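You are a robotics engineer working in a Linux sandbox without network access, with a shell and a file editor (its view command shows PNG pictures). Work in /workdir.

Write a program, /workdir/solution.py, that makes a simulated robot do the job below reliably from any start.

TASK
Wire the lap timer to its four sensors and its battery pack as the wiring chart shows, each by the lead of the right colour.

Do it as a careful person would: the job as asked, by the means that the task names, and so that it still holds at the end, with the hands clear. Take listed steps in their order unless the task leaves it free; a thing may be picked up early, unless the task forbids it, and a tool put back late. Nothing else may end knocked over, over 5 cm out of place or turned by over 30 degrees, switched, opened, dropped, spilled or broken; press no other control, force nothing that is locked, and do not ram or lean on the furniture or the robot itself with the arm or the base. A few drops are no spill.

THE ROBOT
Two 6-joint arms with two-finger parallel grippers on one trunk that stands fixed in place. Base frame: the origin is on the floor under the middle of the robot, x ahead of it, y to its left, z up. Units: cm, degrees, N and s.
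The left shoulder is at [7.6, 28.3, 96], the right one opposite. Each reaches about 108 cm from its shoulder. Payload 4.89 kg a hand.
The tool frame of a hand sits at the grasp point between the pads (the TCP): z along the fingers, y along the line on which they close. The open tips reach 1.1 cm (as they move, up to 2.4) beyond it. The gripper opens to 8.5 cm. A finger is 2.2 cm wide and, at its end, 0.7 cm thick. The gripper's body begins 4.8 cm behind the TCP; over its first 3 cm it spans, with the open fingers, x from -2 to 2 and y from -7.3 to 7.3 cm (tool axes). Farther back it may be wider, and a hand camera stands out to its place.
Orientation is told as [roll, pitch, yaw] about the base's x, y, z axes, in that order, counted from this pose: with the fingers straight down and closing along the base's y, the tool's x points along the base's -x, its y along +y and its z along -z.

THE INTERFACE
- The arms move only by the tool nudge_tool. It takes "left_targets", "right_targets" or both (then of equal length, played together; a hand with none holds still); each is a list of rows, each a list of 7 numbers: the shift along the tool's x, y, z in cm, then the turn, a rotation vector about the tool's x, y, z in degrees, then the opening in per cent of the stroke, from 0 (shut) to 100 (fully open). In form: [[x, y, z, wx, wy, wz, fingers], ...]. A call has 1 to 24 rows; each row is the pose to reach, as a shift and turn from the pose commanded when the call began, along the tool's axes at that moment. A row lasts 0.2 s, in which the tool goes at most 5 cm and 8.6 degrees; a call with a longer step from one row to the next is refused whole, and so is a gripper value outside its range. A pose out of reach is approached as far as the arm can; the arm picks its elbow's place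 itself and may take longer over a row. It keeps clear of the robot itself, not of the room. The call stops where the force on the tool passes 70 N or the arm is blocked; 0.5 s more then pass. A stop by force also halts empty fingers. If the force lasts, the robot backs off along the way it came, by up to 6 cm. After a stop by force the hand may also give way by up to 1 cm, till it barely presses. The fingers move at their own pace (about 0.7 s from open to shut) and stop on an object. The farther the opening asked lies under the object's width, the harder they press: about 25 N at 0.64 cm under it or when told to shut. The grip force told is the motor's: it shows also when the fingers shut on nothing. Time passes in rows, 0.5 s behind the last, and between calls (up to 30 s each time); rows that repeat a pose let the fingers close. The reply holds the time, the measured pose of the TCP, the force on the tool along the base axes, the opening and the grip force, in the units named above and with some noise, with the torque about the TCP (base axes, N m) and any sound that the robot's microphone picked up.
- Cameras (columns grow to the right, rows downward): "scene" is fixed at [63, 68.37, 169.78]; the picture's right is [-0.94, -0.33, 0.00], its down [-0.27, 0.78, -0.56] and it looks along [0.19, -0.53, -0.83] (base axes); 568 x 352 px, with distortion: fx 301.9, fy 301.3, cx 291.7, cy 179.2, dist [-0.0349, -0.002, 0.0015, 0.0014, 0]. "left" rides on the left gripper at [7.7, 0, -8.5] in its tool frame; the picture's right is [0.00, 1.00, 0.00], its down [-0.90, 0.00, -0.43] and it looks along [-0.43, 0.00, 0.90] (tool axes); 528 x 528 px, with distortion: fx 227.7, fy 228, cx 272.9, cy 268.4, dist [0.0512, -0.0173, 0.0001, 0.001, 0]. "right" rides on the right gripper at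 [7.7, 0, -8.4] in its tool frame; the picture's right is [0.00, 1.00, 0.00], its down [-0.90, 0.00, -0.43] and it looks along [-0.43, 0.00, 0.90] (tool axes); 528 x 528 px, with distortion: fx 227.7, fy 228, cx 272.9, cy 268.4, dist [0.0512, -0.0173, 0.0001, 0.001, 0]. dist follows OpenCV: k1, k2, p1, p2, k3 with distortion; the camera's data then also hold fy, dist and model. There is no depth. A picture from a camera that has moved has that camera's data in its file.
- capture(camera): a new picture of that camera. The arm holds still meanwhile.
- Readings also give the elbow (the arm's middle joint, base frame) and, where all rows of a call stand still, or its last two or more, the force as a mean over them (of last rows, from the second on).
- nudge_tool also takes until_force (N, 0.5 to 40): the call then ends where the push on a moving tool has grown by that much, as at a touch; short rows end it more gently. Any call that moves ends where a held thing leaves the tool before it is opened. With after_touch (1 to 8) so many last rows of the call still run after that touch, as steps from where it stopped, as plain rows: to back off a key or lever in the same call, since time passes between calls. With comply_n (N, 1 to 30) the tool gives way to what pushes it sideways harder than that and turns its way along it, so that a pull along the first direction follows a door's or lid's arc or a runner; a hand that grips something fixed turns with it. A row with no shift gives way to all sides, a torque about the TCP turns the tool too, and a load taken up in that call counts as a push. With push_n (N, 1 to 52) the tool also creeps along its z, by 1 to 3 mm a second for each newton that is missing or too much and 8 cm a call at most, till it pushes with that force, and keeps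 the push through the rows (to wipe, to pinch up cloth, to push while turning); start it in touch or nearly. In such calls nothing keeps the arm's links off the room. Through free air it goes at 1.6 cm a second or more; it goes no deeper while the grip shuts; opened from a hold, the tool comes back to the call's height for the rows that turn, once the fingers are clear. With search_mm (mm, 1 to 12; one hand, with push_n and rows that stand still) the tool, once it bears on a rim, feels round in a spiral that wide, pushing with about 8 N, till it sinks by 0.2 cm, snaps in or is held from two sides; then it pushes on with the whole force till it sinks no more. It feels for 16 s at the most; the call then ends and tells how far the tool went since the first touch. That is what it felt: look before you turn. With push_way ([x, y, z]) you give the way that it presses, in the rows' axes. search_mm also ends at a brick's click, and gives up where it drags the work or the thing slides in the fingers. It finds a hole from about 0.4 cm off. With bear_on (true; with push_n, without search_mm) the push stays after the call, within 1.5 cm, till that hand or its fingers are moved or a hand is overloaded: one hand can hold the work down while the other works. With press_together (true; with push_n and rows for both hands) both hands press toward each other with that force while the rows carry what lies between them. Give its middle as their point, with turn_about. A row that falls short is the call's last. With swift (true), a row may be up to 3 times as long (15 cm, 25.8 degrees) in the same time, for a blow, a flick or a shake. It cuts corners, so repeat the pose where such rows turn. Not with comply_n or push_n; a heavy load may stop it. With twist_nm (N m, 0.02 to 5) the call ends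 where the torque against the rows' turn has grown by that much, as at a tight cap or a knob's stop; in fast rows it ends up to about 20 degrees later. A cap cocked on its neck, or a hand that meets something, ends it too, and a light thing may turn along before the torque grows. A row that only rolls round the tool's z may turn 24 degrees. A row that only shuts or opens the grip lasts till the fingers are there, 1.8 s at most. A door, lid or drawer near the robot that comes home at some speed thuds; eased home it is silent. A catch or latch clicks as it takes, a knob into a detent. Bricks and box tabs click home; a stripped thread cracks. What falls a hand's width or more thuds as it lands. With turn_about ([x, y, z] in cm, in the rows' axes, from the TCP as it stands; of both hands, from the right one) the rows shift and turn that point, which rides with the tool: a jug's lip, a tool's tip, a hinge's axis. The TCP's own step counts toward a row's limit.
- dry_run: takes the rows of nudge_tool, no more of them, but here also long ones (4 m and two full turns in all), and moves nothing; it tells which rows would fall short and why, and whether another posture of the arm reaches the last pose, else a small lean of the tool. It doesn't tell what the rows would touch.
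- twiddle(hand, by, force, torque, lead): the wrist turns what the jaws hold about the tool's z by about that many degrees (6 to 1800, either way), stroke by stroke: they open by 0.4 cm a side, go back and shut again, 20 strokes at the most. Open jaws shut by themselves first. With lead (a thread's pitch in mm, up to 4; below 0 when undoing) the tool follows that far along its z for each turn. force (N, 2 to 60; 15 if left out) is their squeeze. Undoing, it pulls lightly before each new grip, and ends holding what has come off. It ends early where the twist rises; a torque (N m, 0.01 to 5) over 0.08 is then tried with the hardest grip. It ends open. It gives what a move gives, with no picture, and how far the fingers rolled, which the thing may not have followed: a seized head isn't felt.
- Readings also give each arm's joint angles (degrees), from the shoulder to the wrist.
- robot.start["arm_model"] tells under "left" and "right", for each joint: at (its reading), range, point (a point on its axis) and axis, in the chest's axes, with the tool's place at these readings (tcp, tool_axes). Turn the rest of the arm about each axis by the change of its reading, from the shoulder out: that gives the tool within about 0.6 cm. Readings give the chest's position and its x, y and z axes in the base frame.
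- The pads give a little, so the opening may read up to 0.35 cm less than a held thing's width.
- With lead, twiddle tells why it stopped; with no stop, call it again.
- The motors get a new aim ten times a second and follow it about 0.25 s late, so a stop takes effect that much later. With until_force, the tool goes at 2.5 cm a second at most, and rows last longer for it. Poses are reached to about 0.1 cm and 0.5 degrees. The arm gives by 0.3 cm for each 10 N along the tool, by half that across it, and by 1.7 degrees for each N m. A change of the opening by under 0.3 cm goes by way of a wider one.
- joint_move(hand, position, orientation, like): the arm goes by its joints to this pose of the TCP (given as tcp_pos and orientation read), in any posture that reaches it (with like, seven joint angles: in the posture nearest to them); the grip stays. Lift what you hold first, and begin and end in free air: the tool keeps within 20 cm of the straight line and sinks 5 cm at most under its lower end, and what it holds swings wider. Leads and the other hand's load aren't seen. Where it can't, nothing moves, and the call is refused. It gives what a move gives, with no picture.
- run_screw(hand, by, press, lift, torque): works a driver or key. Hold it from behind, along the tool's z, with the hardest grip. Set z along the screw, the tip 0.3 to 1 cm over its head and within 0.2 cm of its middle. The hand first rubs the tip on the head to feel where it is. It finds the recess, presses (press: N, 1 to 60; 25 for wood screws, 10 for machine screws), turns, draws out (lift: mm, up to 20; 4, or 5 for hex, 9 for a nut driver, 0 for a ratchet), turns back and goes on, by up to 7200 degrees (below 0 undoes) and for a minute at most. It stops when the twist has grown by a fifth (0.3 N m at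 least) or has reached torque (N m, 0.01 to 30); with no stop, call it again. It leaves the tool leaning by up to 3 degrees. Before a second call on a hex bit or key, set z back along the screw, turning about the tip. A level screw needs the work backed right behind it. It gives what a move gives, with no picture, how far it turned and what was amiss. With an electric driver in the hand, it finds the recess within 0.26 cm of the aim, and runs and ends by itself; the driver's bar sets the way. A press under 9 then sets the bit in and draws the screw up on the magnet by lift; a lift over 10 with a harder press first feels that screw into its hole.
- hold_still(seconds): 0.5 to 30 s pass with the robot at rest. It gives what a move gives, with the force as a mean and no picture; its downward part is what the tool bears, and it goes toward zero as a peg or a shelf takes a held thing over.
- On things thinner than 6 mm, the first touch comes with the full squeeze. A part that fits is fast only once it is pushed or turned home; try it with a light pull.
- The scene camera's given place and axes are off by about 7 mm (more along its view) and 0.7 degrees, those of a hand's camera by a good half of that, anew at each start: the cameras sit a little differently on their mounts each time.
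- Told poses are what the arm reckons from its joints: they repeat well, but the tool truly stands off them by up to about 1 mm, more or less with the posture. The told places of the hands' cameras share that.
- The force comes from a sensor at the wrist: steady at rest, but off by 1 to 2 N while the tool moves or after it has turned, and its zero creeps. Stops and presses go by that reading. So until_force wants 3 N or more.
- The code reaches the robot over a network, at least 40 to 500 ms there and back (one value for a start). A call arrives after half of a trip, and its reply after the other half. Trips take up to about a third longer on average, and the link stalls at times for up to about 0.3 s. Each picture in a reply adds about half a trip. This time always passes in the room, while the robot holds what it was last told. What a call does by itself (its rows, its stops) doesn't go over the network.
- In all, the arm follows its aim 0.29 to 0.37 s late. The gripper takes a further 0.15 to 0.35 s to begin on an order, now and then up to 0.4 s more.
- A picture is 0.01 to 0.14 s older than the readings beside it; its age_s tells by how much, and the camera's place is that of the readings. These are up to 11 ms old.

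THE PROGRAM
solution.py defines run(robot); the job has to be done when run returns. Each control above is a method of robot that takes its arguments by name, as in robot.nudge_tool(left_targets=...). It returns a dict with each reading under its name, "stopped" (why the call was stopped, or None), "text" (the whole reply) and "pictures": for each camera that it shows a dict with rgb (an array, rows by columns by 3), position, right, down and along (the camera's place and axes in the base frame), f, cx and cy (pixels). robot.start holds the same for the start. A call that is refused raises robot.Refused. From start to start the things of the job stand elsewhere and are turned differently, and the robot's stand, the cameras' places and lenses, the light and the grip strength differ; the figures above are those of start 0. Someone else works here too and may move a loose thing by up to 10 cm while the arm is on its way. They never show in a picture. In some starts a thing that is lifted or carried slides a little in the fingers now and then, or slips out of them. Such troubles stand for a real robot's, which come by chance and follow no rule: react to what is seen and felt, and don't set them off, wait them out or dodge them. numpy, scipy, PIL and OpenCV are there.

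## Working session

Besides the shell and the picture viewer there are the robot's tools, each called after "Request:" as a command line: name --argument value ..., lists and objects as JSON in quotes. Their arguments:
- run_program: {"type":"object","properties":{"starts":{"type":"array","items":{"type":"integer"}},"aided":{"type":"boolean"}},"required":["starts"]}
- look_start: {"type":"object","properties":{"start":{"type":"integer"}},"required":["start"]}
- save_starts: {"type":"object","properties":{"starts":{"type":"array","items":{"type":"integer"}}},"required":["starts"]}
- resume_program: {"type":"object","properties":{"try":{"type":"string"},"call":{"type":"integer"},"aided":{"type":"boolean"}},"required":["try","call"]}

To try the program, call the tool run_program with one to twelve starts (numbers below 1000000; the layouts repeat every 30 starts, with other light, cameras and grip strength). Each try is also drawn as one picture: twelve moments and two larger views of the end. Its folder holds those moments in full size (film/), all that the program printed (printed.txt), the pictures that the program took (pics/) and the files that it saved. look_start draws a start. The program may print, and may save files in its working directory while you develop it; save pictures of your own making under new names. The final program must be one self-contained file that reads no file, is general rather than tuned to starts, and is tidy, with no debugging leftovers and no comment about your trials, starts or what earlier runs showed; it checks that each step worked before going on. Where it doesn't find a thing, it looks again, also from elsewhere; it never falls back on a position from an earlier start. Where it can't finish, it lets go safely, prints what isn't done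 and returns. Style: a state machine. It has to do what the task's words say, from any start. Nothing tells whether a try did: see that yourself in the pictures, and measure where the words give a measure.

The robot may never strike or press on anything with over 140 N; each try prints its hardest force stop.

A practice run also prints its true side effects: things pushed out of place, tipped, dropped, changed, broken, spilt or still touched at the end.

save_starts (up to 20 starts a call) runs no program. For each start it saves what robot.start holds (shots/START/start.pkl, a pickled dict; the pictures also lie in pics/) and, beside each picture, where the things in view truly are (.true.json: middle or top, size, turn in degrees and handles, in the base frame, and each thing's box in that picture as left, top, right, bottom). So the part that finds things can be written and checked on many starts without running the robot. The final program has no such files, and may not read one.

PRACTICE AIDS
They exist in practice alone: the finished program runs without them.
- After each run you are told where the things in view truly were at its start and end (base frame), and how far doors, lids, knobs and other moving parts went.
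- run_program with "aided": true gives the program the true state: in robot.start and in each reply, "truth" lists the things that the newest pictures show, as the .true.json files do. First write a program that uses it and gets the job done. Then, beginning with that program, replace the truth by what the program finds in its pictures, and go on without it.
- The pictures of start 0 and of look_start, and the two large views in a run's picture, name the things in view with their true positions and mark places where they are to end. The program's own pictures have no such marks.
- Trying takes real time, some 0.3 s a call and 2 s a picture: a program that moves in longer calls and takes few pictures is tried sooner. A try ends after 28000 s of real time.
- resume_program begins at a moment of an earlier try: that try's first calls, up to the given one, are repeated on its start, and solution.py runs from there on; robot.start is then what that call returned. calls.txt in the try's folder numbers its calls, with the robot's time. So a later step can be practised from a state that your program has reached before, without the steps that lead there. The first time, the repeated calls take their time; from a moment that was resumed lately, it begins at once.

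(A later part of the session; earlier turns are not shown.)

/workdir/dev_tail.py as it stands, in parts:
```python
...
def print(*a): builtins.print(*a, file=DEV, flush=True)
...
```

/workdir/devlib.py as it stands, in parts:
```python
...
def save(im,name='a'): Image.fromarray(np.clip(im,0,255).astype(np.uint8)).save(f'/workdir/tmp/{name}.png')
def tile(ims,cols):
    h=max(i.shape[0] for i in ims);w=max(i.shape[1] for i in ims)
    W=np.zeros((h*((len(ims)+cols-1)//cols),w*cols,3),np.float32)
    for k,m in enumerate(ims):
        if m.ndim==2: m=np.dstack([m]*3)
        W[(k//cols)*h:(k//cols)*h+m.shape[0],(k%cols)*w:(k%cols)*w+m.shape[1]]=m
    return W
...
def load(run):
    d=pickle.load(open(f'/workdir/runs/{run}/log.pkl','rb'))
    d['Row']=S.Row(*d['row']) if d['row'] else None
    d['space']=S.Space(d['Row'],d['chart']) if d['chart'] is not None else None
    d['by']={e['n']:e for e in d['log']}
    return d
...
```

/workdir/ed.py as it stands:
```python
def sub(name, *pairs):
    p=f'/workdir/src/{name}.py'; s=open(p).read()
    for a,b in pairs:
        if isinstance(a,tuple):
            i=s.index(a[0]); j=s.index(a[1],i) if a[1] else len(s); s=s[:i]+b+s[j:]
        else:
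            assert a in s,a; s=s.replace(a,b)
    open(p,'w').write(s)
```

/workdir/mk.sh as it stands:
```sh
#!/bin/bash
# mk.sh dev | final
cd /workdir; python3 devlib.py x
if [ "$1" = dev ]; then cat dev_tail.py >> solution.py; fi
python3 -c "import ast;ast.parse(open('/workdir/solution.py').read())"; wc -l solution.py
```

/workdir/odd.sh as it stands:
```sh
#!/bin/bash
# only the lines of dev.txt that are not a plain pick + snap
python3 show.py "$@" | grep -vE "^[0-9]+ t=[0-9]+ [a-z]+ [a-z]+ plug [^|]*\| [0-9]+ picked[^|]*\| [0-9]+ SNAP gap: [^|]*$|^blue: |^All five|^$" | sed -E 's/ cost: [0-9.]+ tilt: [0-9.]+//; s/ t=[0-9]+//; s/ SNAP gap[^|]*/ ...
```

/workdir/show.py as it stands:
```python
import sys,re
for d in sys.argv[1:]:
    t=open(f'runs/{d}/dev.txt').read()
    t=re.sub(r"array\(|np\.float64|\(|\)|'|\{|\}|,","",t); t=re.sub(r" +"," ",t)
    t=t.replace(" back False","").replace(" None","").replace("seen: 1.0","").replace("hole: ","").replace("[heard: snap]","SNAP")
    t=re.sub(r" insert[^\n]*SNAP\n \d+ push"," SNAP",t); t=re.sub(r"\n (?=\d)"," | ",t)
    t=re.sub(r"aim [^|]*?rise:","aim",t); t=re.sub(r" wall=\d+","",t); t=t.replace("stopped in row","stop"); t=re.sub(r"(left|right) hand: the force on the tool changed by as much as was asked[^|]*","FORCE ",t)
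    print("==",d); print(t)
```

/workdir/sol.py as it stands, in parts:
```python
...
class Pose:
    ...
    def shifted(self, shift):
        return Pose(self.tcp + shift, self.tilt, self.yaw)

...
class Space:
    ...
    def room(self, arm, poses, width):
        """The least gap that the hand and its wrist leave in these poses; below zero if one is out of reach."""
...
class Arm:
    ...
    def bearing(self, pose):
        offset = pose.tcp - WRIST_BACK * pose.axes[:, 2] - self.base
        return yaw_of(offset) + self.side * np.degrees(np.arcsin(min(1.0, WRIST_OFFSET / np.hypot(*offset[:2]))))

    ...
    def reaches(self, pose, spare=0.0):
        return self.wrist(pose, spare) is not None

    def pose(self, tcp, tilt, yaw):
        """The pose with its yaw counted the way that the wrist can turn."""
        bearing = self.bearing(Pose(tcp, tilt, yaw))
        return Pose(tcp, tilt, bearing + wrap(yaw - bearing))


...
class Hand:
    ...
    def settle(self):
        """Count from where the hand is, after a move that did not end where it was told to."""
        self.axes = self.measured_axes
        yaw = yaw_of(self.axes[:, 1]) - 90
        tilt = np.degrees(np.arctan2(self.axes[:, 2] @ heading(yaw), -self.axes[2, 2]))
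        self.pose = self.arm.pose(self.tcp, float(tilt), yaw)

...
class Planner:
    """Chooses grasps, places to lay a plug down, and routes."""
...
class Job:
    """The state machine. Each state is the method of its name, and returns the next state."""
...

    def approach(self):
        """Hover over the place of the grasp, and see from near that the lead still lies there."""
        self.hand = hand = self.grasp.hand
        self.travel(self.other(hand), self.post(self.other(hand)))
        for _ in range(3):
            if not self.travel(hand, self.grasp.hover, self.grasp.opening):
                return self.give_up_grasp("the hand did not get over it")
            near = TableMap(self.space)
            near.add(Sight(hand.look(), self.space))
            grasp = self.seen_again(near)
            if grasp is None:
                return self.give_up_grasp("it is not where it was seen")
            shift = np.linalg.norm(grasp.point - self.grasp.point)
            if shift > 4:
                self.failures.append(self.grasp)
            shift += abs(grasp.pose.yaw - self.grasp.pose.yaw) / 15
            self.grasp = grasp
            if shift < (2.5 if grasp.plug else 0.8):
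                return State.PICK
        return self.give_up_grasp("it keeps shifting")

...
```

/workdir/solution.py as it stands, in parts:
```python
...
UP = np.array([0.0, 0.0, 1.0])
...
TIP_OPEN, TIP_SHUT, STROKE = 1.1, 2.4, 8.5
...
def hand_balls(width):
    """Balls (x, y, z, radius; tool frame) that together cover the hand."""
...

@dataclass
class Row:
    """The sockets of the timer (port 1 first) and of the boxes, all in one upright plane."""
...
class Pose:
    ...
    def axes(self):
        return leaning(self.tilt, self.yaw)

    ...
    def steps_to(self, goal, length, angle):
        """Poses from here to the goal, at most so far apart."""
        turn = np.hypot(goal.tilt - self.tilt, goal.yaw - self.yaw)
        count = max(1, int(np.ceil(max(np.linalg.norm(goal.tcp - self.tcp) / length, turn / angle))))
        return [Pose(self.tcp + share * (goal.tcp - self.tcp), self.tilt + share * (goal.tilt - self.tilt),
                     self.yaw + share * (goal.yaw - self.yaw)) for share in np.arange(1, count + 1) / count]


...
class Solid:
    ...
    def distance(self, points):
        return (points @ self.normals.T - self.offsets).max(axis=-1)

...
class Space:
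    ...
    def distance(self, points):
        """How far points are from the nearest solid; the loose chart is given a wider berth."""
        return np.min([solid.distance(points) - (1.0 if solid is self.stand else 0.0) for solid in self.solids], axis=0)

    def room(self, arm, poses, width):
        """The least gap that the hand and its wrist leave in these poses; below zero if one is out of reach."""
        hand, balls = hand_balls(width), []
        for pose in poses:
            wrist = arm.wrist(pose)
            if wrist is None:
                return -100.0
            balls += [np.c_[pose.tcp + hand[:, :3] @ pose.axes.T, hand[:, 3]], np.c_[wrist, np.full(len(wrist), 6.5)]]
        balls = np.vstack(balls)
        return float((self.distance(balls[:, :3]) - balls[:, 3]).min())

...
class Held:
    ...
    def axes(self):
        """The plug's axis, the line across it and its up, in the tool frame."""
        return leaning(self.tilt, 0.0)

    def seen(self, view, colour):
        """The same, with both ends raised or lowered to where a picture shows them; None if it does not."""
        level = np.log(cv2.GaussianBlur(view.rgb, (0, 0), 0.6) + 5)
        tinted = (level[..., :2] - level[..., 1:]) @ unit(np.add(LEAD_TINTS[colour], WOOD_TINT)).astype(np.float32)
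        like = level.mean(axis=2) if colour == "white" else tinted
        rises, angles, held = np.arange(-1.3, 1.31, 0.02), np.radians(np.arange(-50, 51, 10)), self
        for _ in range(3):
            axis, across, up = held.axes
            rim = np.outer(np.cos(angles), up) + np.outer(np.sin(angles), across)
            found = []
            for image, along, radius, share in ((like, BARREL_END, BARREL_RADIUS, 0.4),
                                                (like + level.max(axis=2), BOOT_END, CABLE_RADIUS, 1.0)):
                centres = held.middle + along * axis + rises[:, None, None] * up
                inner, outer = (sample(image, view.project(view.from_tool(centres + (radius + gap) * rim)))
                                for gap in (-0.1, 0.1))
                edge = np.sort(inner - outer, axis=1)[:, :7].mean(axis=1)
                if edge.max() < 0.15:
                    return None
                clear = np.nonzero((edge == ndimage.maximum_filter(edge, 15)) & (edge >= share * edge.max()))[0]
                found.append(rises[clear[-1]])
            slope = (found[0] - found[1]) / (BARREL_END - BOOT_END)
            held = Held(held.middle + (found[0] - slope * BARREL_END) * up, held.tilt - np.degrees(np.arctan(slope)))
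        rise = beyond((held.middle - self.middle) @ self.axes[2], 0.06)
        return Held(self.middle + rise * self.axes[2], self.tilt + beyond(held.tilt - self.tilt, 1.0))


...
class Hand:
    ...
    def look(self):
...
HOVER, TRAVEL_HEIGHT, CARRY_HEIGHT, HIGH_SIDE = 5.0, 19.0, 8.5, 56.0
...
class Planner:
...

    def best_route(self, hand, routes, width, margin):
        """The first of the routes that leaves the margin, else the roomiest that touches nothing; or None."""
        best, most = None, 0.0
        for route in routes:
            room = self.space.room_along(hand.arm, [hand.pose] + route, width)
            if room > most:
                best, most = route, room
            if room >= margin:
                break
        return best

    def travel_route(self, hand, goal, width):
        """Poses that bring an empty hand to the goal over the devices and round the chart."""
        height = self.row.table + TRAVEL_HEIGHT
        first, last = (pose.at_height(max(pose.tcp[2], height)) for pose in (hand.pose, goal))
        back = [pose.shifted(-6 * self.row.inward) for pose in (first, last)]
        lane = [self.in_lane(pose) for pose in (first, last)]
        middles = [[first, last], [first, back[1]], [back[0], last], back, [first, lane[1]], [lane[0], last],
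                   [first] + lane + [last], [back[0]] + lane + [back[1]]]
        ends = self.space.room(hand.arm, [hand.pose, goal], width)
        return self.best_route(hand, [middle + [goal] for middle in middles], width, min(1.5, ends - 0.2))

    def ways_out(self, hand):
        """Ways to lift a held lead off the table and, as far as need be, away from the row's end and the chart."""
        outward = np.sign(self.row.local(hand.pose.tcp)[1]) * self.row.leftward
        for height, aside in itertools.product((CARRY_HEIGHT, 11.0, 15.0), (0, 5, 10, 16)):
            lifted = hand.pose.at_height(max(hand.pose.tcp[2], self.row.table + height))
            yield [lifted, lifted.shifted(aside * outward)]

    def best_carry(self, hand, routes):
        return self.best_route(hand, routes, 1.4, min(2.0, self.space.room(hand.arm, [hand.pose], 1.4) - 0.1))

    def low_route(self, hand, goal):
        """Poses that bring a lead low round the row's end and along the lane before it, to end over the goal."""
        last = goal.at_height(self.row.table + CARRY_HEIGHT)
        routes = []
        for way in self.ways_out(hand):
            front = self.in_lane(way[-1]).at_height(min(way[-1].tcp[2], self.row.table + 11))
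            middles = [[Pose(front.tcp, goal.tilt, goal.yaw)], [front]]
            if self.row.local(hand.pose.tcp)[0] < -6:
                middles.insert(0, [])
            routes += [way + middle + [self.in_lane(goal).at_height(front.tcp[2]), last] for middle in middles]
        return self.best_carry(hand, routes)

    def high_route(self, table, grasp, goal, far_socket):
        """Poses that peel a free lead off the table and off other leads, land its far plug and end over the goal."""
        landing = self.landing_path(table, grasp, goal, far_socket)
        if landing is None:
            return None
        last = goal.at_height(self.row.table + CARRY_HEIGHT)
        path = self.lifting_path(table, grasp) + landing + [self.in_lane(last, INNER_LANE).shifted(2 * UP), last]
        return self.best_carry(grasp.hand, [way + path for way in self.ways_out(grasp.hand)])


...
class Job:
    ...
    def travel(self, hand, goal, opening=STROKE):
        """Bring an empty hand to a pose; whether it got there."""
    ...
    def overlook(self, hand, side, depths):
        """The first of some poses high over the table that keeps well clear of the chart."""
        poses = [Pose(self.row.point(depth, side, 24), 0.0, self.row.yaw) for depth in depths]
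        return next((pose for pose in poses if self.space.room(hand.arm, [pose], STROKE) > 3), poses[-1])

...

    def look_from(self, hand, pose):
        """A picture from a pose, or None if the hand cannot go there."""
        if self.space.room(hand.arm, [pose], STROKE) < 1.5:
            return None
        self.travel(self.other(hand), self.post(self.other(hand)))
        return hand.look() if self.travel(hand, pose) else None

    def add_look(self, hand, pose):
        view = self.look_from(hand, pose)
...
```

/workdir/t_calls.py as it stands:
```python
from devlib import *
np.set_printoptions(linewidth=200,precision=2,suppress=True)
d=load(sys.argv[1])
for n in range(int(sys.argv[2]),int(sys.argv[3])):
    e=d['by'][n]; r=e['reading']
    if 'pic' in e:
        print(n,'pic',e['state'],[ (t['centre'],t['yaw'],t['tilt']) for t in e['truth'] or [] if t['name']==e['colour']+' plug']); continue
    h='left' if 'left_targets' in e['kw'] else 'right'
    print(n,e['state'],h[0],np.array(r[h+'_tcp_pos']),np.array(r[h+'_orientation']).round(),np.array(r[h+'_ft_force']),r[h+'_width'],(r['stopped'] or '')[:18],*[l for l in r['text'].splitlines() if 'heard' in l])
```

View /workdir/runs/027_start3/film.png

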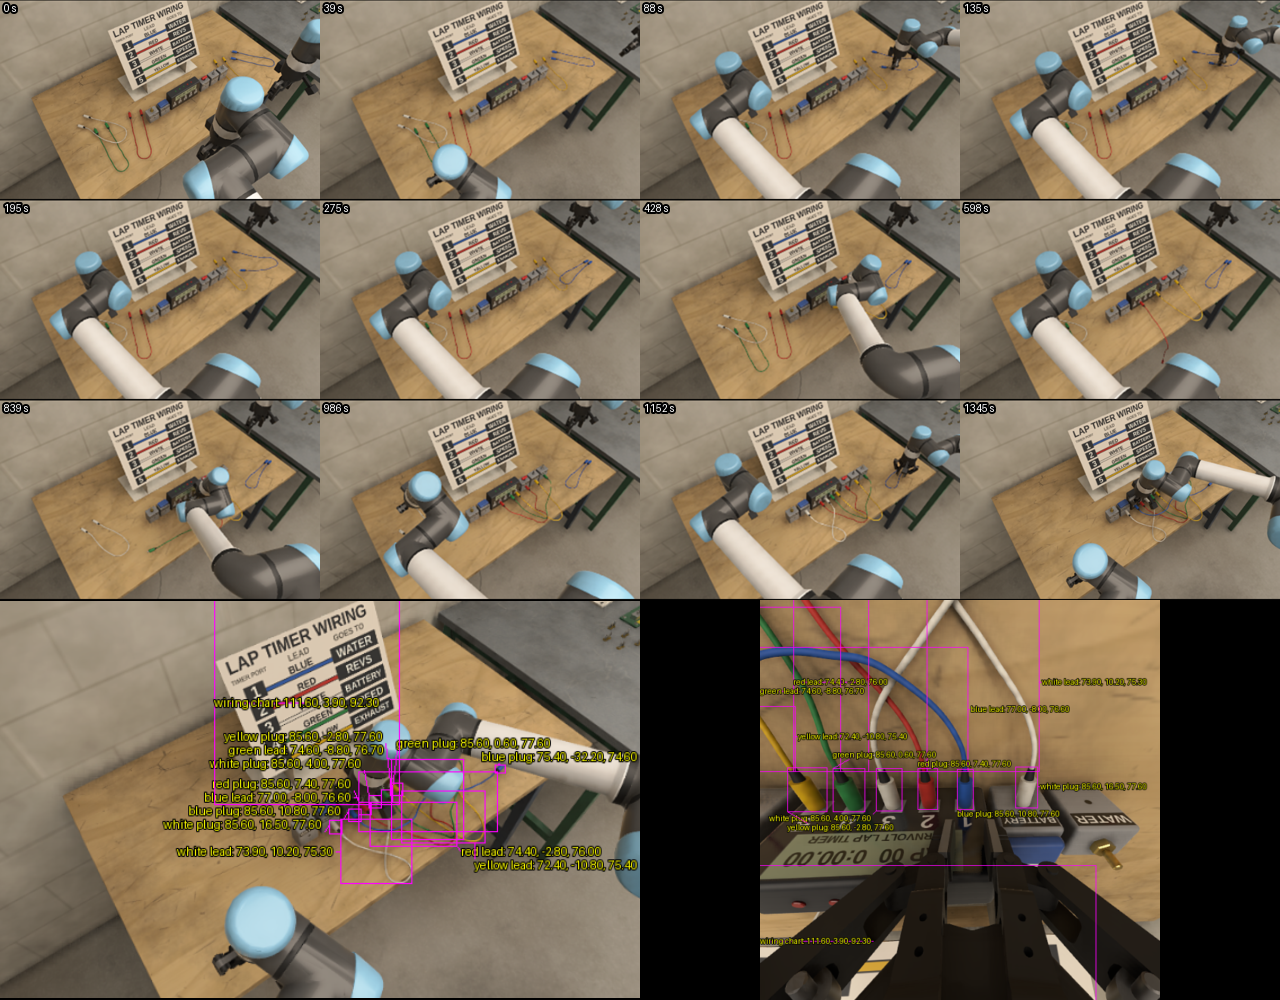

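```bash
cd /workdir && python3 t_calls.py 027_start3 452 463 | cut -c1-110; python3 - <<'E'
from devlib import *
np.set_printoptions(precision=2,suppress=True)
d=load('027_start3'); sp=d['space']; row=d['Row']
st=pickle.load(open('shots/0/start.pkl','rb'))
class R: start=st
j=S.Job(R); j.row,j.space=row,sp; j.planner=S.Planner(sp,j.hands); h=j.right
e=[e for e in d['log'] if 'kw' in e and 'right_targets' in e['kw'] and e['n']<500][-1]; h.reading=e['reading']; h.settle(); print(e['n'],h.pose,h.arm.base,h.arm.bearing(h.pose))
for dz in (0,3,6,9): 
    p=h.pose.shifted(dz*S.UP); print(dz,[s for s in (0,.25,.5,1,2) if h.arm.reaches(p,s)], sp.room(h.arm,[p],2.2))
E
```

```text
452 carry r [ 78.22 -38.31 126.9 ] [ -0. -45.   1.] [0.6 1.3 0.3] 1.29 
453 carry r [ 79.77  -7.31 107.8 ] [  0. -32.   0.] [-0.9 -1.2  1.5] 1.29 
454 carry r [80.39 10.79 82.2 ] [ -0. -20.   0.] [ 0.1  0.7 -0.1] 1.29 
455 carry r [80.41 10.8  82.22] [ -0. -20.   0.] [ 0.2  0.5 -0.6] 1.29 
456 insert r [80.4  10.83 78.85] [ -0. -20.   0.] [ 0.  -1.   0.3] 1.29 
457 pic insert [([81.2, 10.8, 77.0], 93.0, 97), ([75.4, -32.2, 74.6], 9.0, 90)]
458 insert r [83.05 10.77 79.52] [ -0. -13.   0.] [-0.3  0.1 -0.8] 1.29 
459 insert r [85.07 10.8  79.58] [ -0. -12.   0.] [-1.2 -0.9  0.7] 1.29 stopped in row 18  heard: snap
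460 let_go r [85.07 10.79 79.58] [  0. -12.   0.] [0.1 0.3 0.3] 2.17 
461 let_go r [85.05 10.78 83.87] [  0. -12.   0.] [-0.2  0.7  0.7] 2.17 
462 pic survey [([85.6, 10.8, 77.6], 90.0, 89), ([75.4, -32.2, 74.6], 8.0, 90)]
475 Pose(tcp=array([85.06, 10.79, 83.86]), tilt=12.300142013234963, yaw=np.float64(0.34260624244988946)) [  5.99 -41.99  96.01] 27.091405071740084
0 [] -100.0
3 [] -100.0
6 [] -100.0
9 [] -100.0
```

```bash
cd /workdir && python3 - <<'E'
from ed import sub
sub('e_space',
(("    def room(self, arm, poses, width):","@dataclass\nclass Arm:"),
'''    def room(self, arm, poses, width, spare=0.0):
        """The least gap that the hand and its wrist leave in these poses; below zero if one is out of reach."""
        hand, balls = hand_balls(width), []
        for pose in poses:
            wrist = arm.wrist(pose, spare)
            if wrist is None:
                return -100.0
            balls += [np.c_[pose.tcp + hand[:, :3] @ pose.axes.T, hand[:, 3]], np.c_[wrist, np.full(len(wrist), 6.5)]]
        balls = np.vstack(balls)
        return float((self.distance(balls[:, :3]) - balls[:, 3]).min())


'''))
sub('h_plan',
(("    def best_route(","    def travel_route("),
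'''    def best_route(self, hand, routes, width, margin):
        """The first of the routes that leaves the margin, else the roomiest that touches nothing; or None.

        A hand that stands nearer to something, or is stretched farther than is planned for, is still let away.
        """
        spare = 0.0 if hand.arm.reaches(hand.pose) else -2.0
        now = self.space.room(hand.arm, [hand.pose], width, spare)
        best, most = None, np.clip(now - 0.1, -1.5, 0.0)
        for route in routes:
            steps = [step for first, last in zip([hand.pose] + route, route) for step in first.steps_to(last, 1.5, 8.0)]
            room = self.space.room(hand.arm, steps, width, spare)
            if room > most:
                best, most = route, room
                if room >= min(margin, now - 0.1):
                    break
        return best

'''),
("""        ends = self.space.room(hand.arm, [hand.pose, goal], width)
        return self.best_route(hand, [middle + [goal] for middle in middles], width, min(1.5, ends - 0.2))
""","""        margin = min(1.5, self.space.room(hand.arm, [goal], width) - 0.2)
        return self.best_route(hand, [middle + [goal] for middle in middles], width, margin)
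"""),
(("    def best_carry(","    def low_route("),""),
("return self.best_carry(hand, routes)","return self.best_route(hand, routes, 1.4, 2.0)"),
("return self.best_carry(grasp.hand, [way + path for way in self.ways_out(grasp.hand)])","return self.best_route(grasp.hand, [way + path for way in self.ways_out(grasp.hand)], 1.4, 2.0)"))
sub('i_job',
('''    def look_from(self''','''    def send(self, hand, goal, opening=STROKE):
        """Bring an empty hand to a pose, once the other is out of its way; whether it got there."""
        other = self.other(hand)
        post = self.post(other)
        self.travel(other, post)
        return np.linalg.norm(other.tcp - post.tcp) < 8 and self.travel(hand, goal, opening)

    def look_from(self'''),
("""        self.travel(self.other(hand), self.post(self.other(hand)))
        return hand.look() if self.travel(hand, pose) else None
""","""        return hand.look() if self.send(hand, pose) else None
"""),
("""        self.travel(self.other(hand), self.post(self.other(hand)))
        for _ in range(3):
            if not self.travel(hand, self.grasp.hover, self.grasp.opening):
""","""        for _ in range(3):
            if not self.send(hand, self.grasp.hover, self.grasp.opening):
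"""),
("""        self.travel(self.other(hand), self.post(self.other(hand)))
        if not self.travel(hand, top):
""","""        if not self.send(hand, top):
"""),
("""        self.travel(self.other(hand), self.post(self.other(hand)))
        if not self.travel(hand, pose.shifted(HOVER * UP), 2.4):
""","""        if not self.send(hand, pose.shifted(HOVER * UP), 2.4):
"""))
E
./mk.sh dev; grep -n "room_along\|best_carry" solution.py; python3 - <<'E'
from devlib import *
np.set_printoptions(precision=1,suppress=True)
d=load('027_start3'); sp=d['space']; row=d['Row']
class R: start=pickle.load(open('shots/0/start.pkl','rb'))
j=S.Job(R); j.row,j.space=row,sp; j.planner=S.Planner(sp,j.hands); h=j.right
e=[e for e in d['log'] if 'kw' in e and 'right_targets' in e['kw'] and e['n']<500][-1]; h.reading=e['reading']; h.settle()
for g in (j.post(h), j.overlook(h,-3,(-7,-11,-15))): print([p.tcp for p in j.planner.travel_route(h,g,8.5)])
E
./odd.sh 027_start10 027_start16 027_start23 | grep -E "lead:|stop|^==|ok: 0" | sed -E 's/\[[^]]*\]//g; s/tilt [0-9]+ yaw [-0-9]+//; s/  +/ /g' | cut -c1-150
```

```text
1715 solution.py
[array([85.1, 10.8, 92.9]), array([ 90.2, -41.5,  97.9]), array([ 90.2, -41.5,  97.9])]
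[array([85.1, 10.8, 92.9]), array([80. ,  1. , 97.9]), array([80. ,  1. , 97.9])]
== 027_start10
green lead: it slipped in the fingers
green lead: slipped
green lead: its hanging end was not brought up | 176 fetched w: 8.52 calls: 22.0
red lead: the fingers shut to 0.00 cm | 279 pk
red lead: the fingers shut to 0.00 cm | 293 pk
red lead: the fingers did not get down beside it | 344 pk | 352 FORCED TUG
416 yellow right plug cost 0.0 4 | 423 pk | 432 push gap: 0.04 tilt: 0.0 ok: 0.0 | 437 SNAP 
red lead: it keeps shifting | 543 FORCED TUG
591 red left plug cost 5.2 7 | 599 pk | 608 SNAP | 626 press_home stop 6 FORCE 
== 027_start16
red lead: it slipped in the fingers | 96 FORCED TUG
white lead: slipped
red lead: the fingers shut to 0.00 cm | 404 pk
482 red left plug cost 0.0 7 | 489 pk | 497 SNAP | 515 press_home stop 6 FORCE | 522 press_home stop 5 FORCE 
== 027_start23
green lead: it slipped in the fingers | 95 FORCED TUG
green lead: slipped
blue lead: it is not where it was seen
500 green right plug cost 0.0 9 | 507 pk | 513 SNAP | 531 press_home stop 6 FORCE | 537 press_home stop 6 FORCE 
```

```bash
cd /workdir
python3 show.py 027_start10 | grep -E "^[0-9]+ t=[0-9]+ (red|green)" | sed -E 's/ t=[0-9]+//; s/ cost: [0-9.]+ tilt: [0-9.]+//; s/ SNAP gap[^|]*/ SNAP/; s/picked w://; s/ drop 0//; s/\.[0-9]+\b//g; s/FORCED TUG/FT/' | cut -c1-135; python3 - <<'E'
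from devlib import *
d=load('027_start10'); ims=[]
ns=[e['n'] for e in d['log'] if 'pic' in e and ((e['state']=='approach' and e['colour']=='red' and (270<e['n']<345 or 520<e['n']<600)))]
pre=[e['n'] for e in d['log'] if 'pic' in e and e['state']=='survey' and 135<e['n']<154][:1]
for n in (pre+ns)[:12]:
    im=cv2.resize(np.ascontiguousarray(np.asarray(d['by'][n]['pic']['rgb'])[::-1,::-1]),(330,330)); cv2.putText(im,str(n),(5,20),0,0.6,(255,255,0),2); ims.append(im.astype(np.float32))
save(tile(ims,4))
E
```

```text
79 green left plug [105 25] tilt 30 yaw 2 cost 0 3 | 86  1 dz: 0 | 88 DROP at [ 88. 25. 108.] | 89 carry [heard: thud]
99 green left plug [104. 20] tilt 30 yaw -30 cost 1 3 | 106  1 dz: 0 | 115 SNAP
122 green right plug [71 23] tilt 20 yaw 78 cost 0 9 | 130  1 dz: 0 | 132 EDGE DROP at [54. 13. 80.]
154 green right cable 8 drop 19 [62 -5] tilt 0 yaw -0 back True cost 7 [ 75 -40] 90
196 green right cable 8 drop 19 [62 -5] tilt 0 yaw -0 back True cost 7 [ 75 -40] 90 | 212 fetched w: 0 calls: 16
272 red left cable 5 [95 12] tilt 15 yaw -43 cost 7 [77 29 ] -43
286 red left cable 4 [93 17] tilt 15 yaw -18 cost 7 [77 28] -18
300 red left cable 9 [91 14] tilt 0 yaw -24 cost 7 [77 30. ] -24 | 307  0 dz: 0
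320 red left cable 15 [70 31] tilt 0 yaw -33 cost 7 [74 42] -33 | 327  0 dz: 0
339 red left plug [77 30] tilt 20 yaw -122 cost 6 1
444 green right plug [ 71 -45] tilt 20 yaw -115 cost 0 9 | 452  1 dz: 0 | 462 SNAP
469 red left cable 6 [79 35] tilt 0 yaw -89 cost 7 [72 34] -89 | 476  0 dz: 0 | 488 FT
488 red left cable 10 [74 34] tilt 0 yaw 85 cost 7 [77 37 ] 85 | 495  0 dz: 0
507 red left cable 7 [74 37] tilt 0 yaw -44 cost 7 [77 43] -44 | 514  0 dz: 0
527 red left plug [77 36] tilt 20 yaw -108 cost 2 1
543 red left cable 12 [76 44] tilt 0 yaw -41 cost 7 [77 54. ] -41 | 550  0 dz: 0
564 red left plug [79 43] tilt 20 yaw -112 cost 0 1 | 572  1 dz: 0 | 583 SNAP
591 red left plug [74 27 ] tilt 25 yaw 100 cost 5 7 | 599  1 dz: 0 | 608 SNAP| 626 press_home stop 6 FORCE 
```

View /workdir/tmp/a.png

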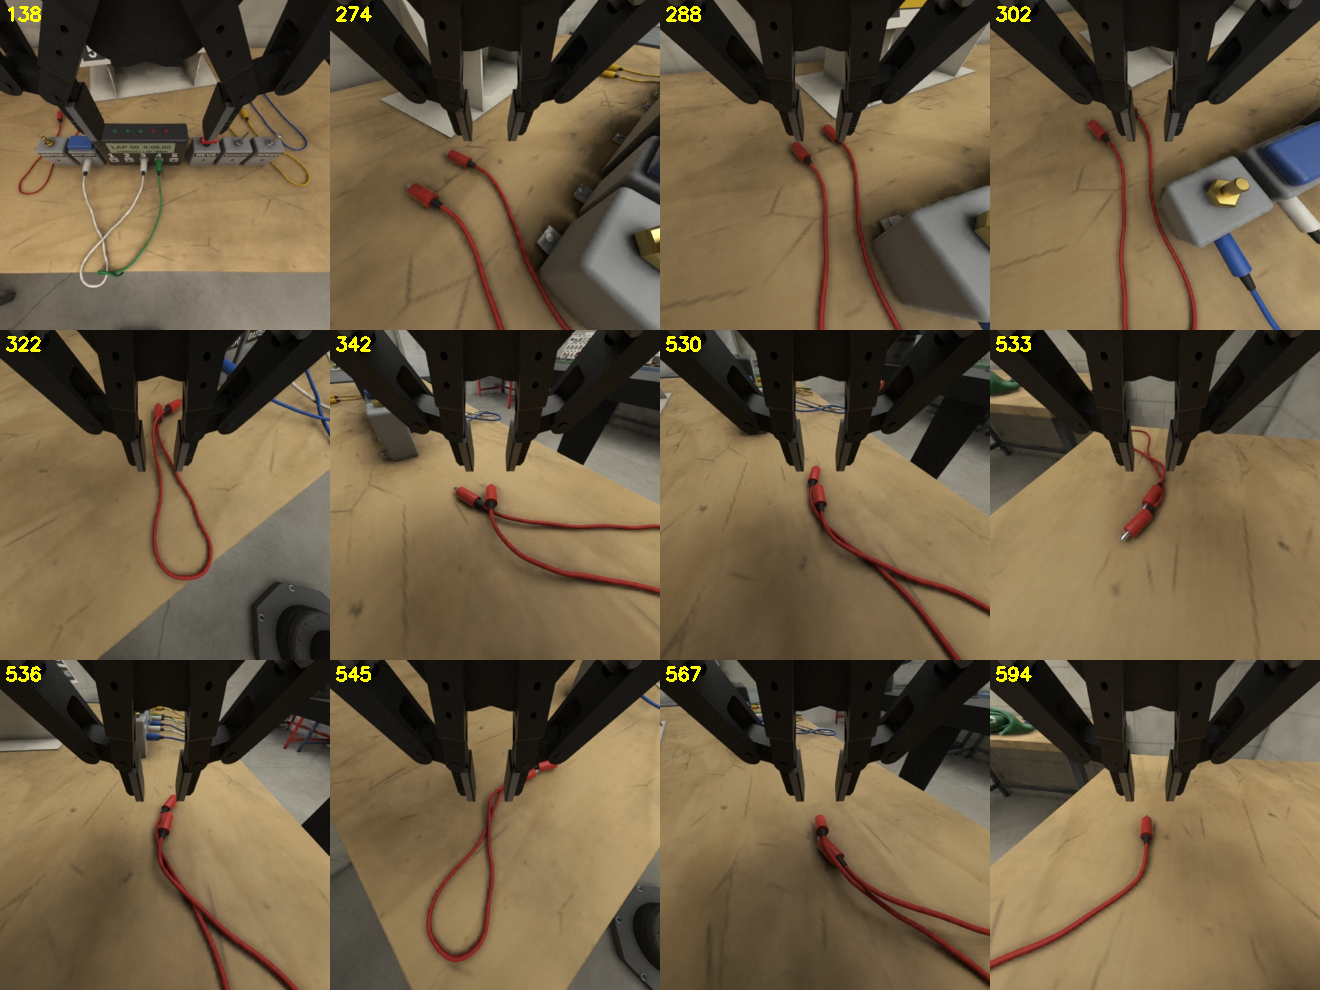

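```bash
cd /workdir && ls && wc -l src/*.py && cat mk.sh && ls runs | tail -8
```

```text
base.py
camlib.py
dev_tail.py
devlib.py
ed.py
exp_head.py
mk.sh
mont.py
odd.sh
pics
runs
shots
show.py
sol.py
solution.py
src
start0
survey.py
synth.py
t_calls.py
t_ch14.py
t_chart.py
t_col.py
t_dbg.py
t_det.py
t_hang.py
t_held.py
t_held2.py
t_held3.py
t_land.py
t_map.py
t_moved.py
t_out.py
t_plan.py
t_plugs.py
t_row.py
t_x.py
tmp
  118 src/a_head.py
   36 src/b_calib.py
   29 src/b_hand.py
  126 src/c_row.py
  113 src/d_chart.py
  119 src/e_space.py
  217 src/f_leads.py
   40 src/f_zheld.py
   79 src/g_arms.py
  262 src/h_plan.py
  471 src/i_job.py
 1610 total
#!/bin/bash
# mk.sh dev | final
cd /workdir; python3 devlib.py x
if [ "$1" = dev ]; then cat dev_tail.py >> solution.py; fi
python3 -c "import ast;ast.parse(open('/workdir/solution.py').read())"; wc -l solution.py
026_start26
026_start28
026_start29
026_start7
027_start10
027_start16
027_start23
027_start3
```

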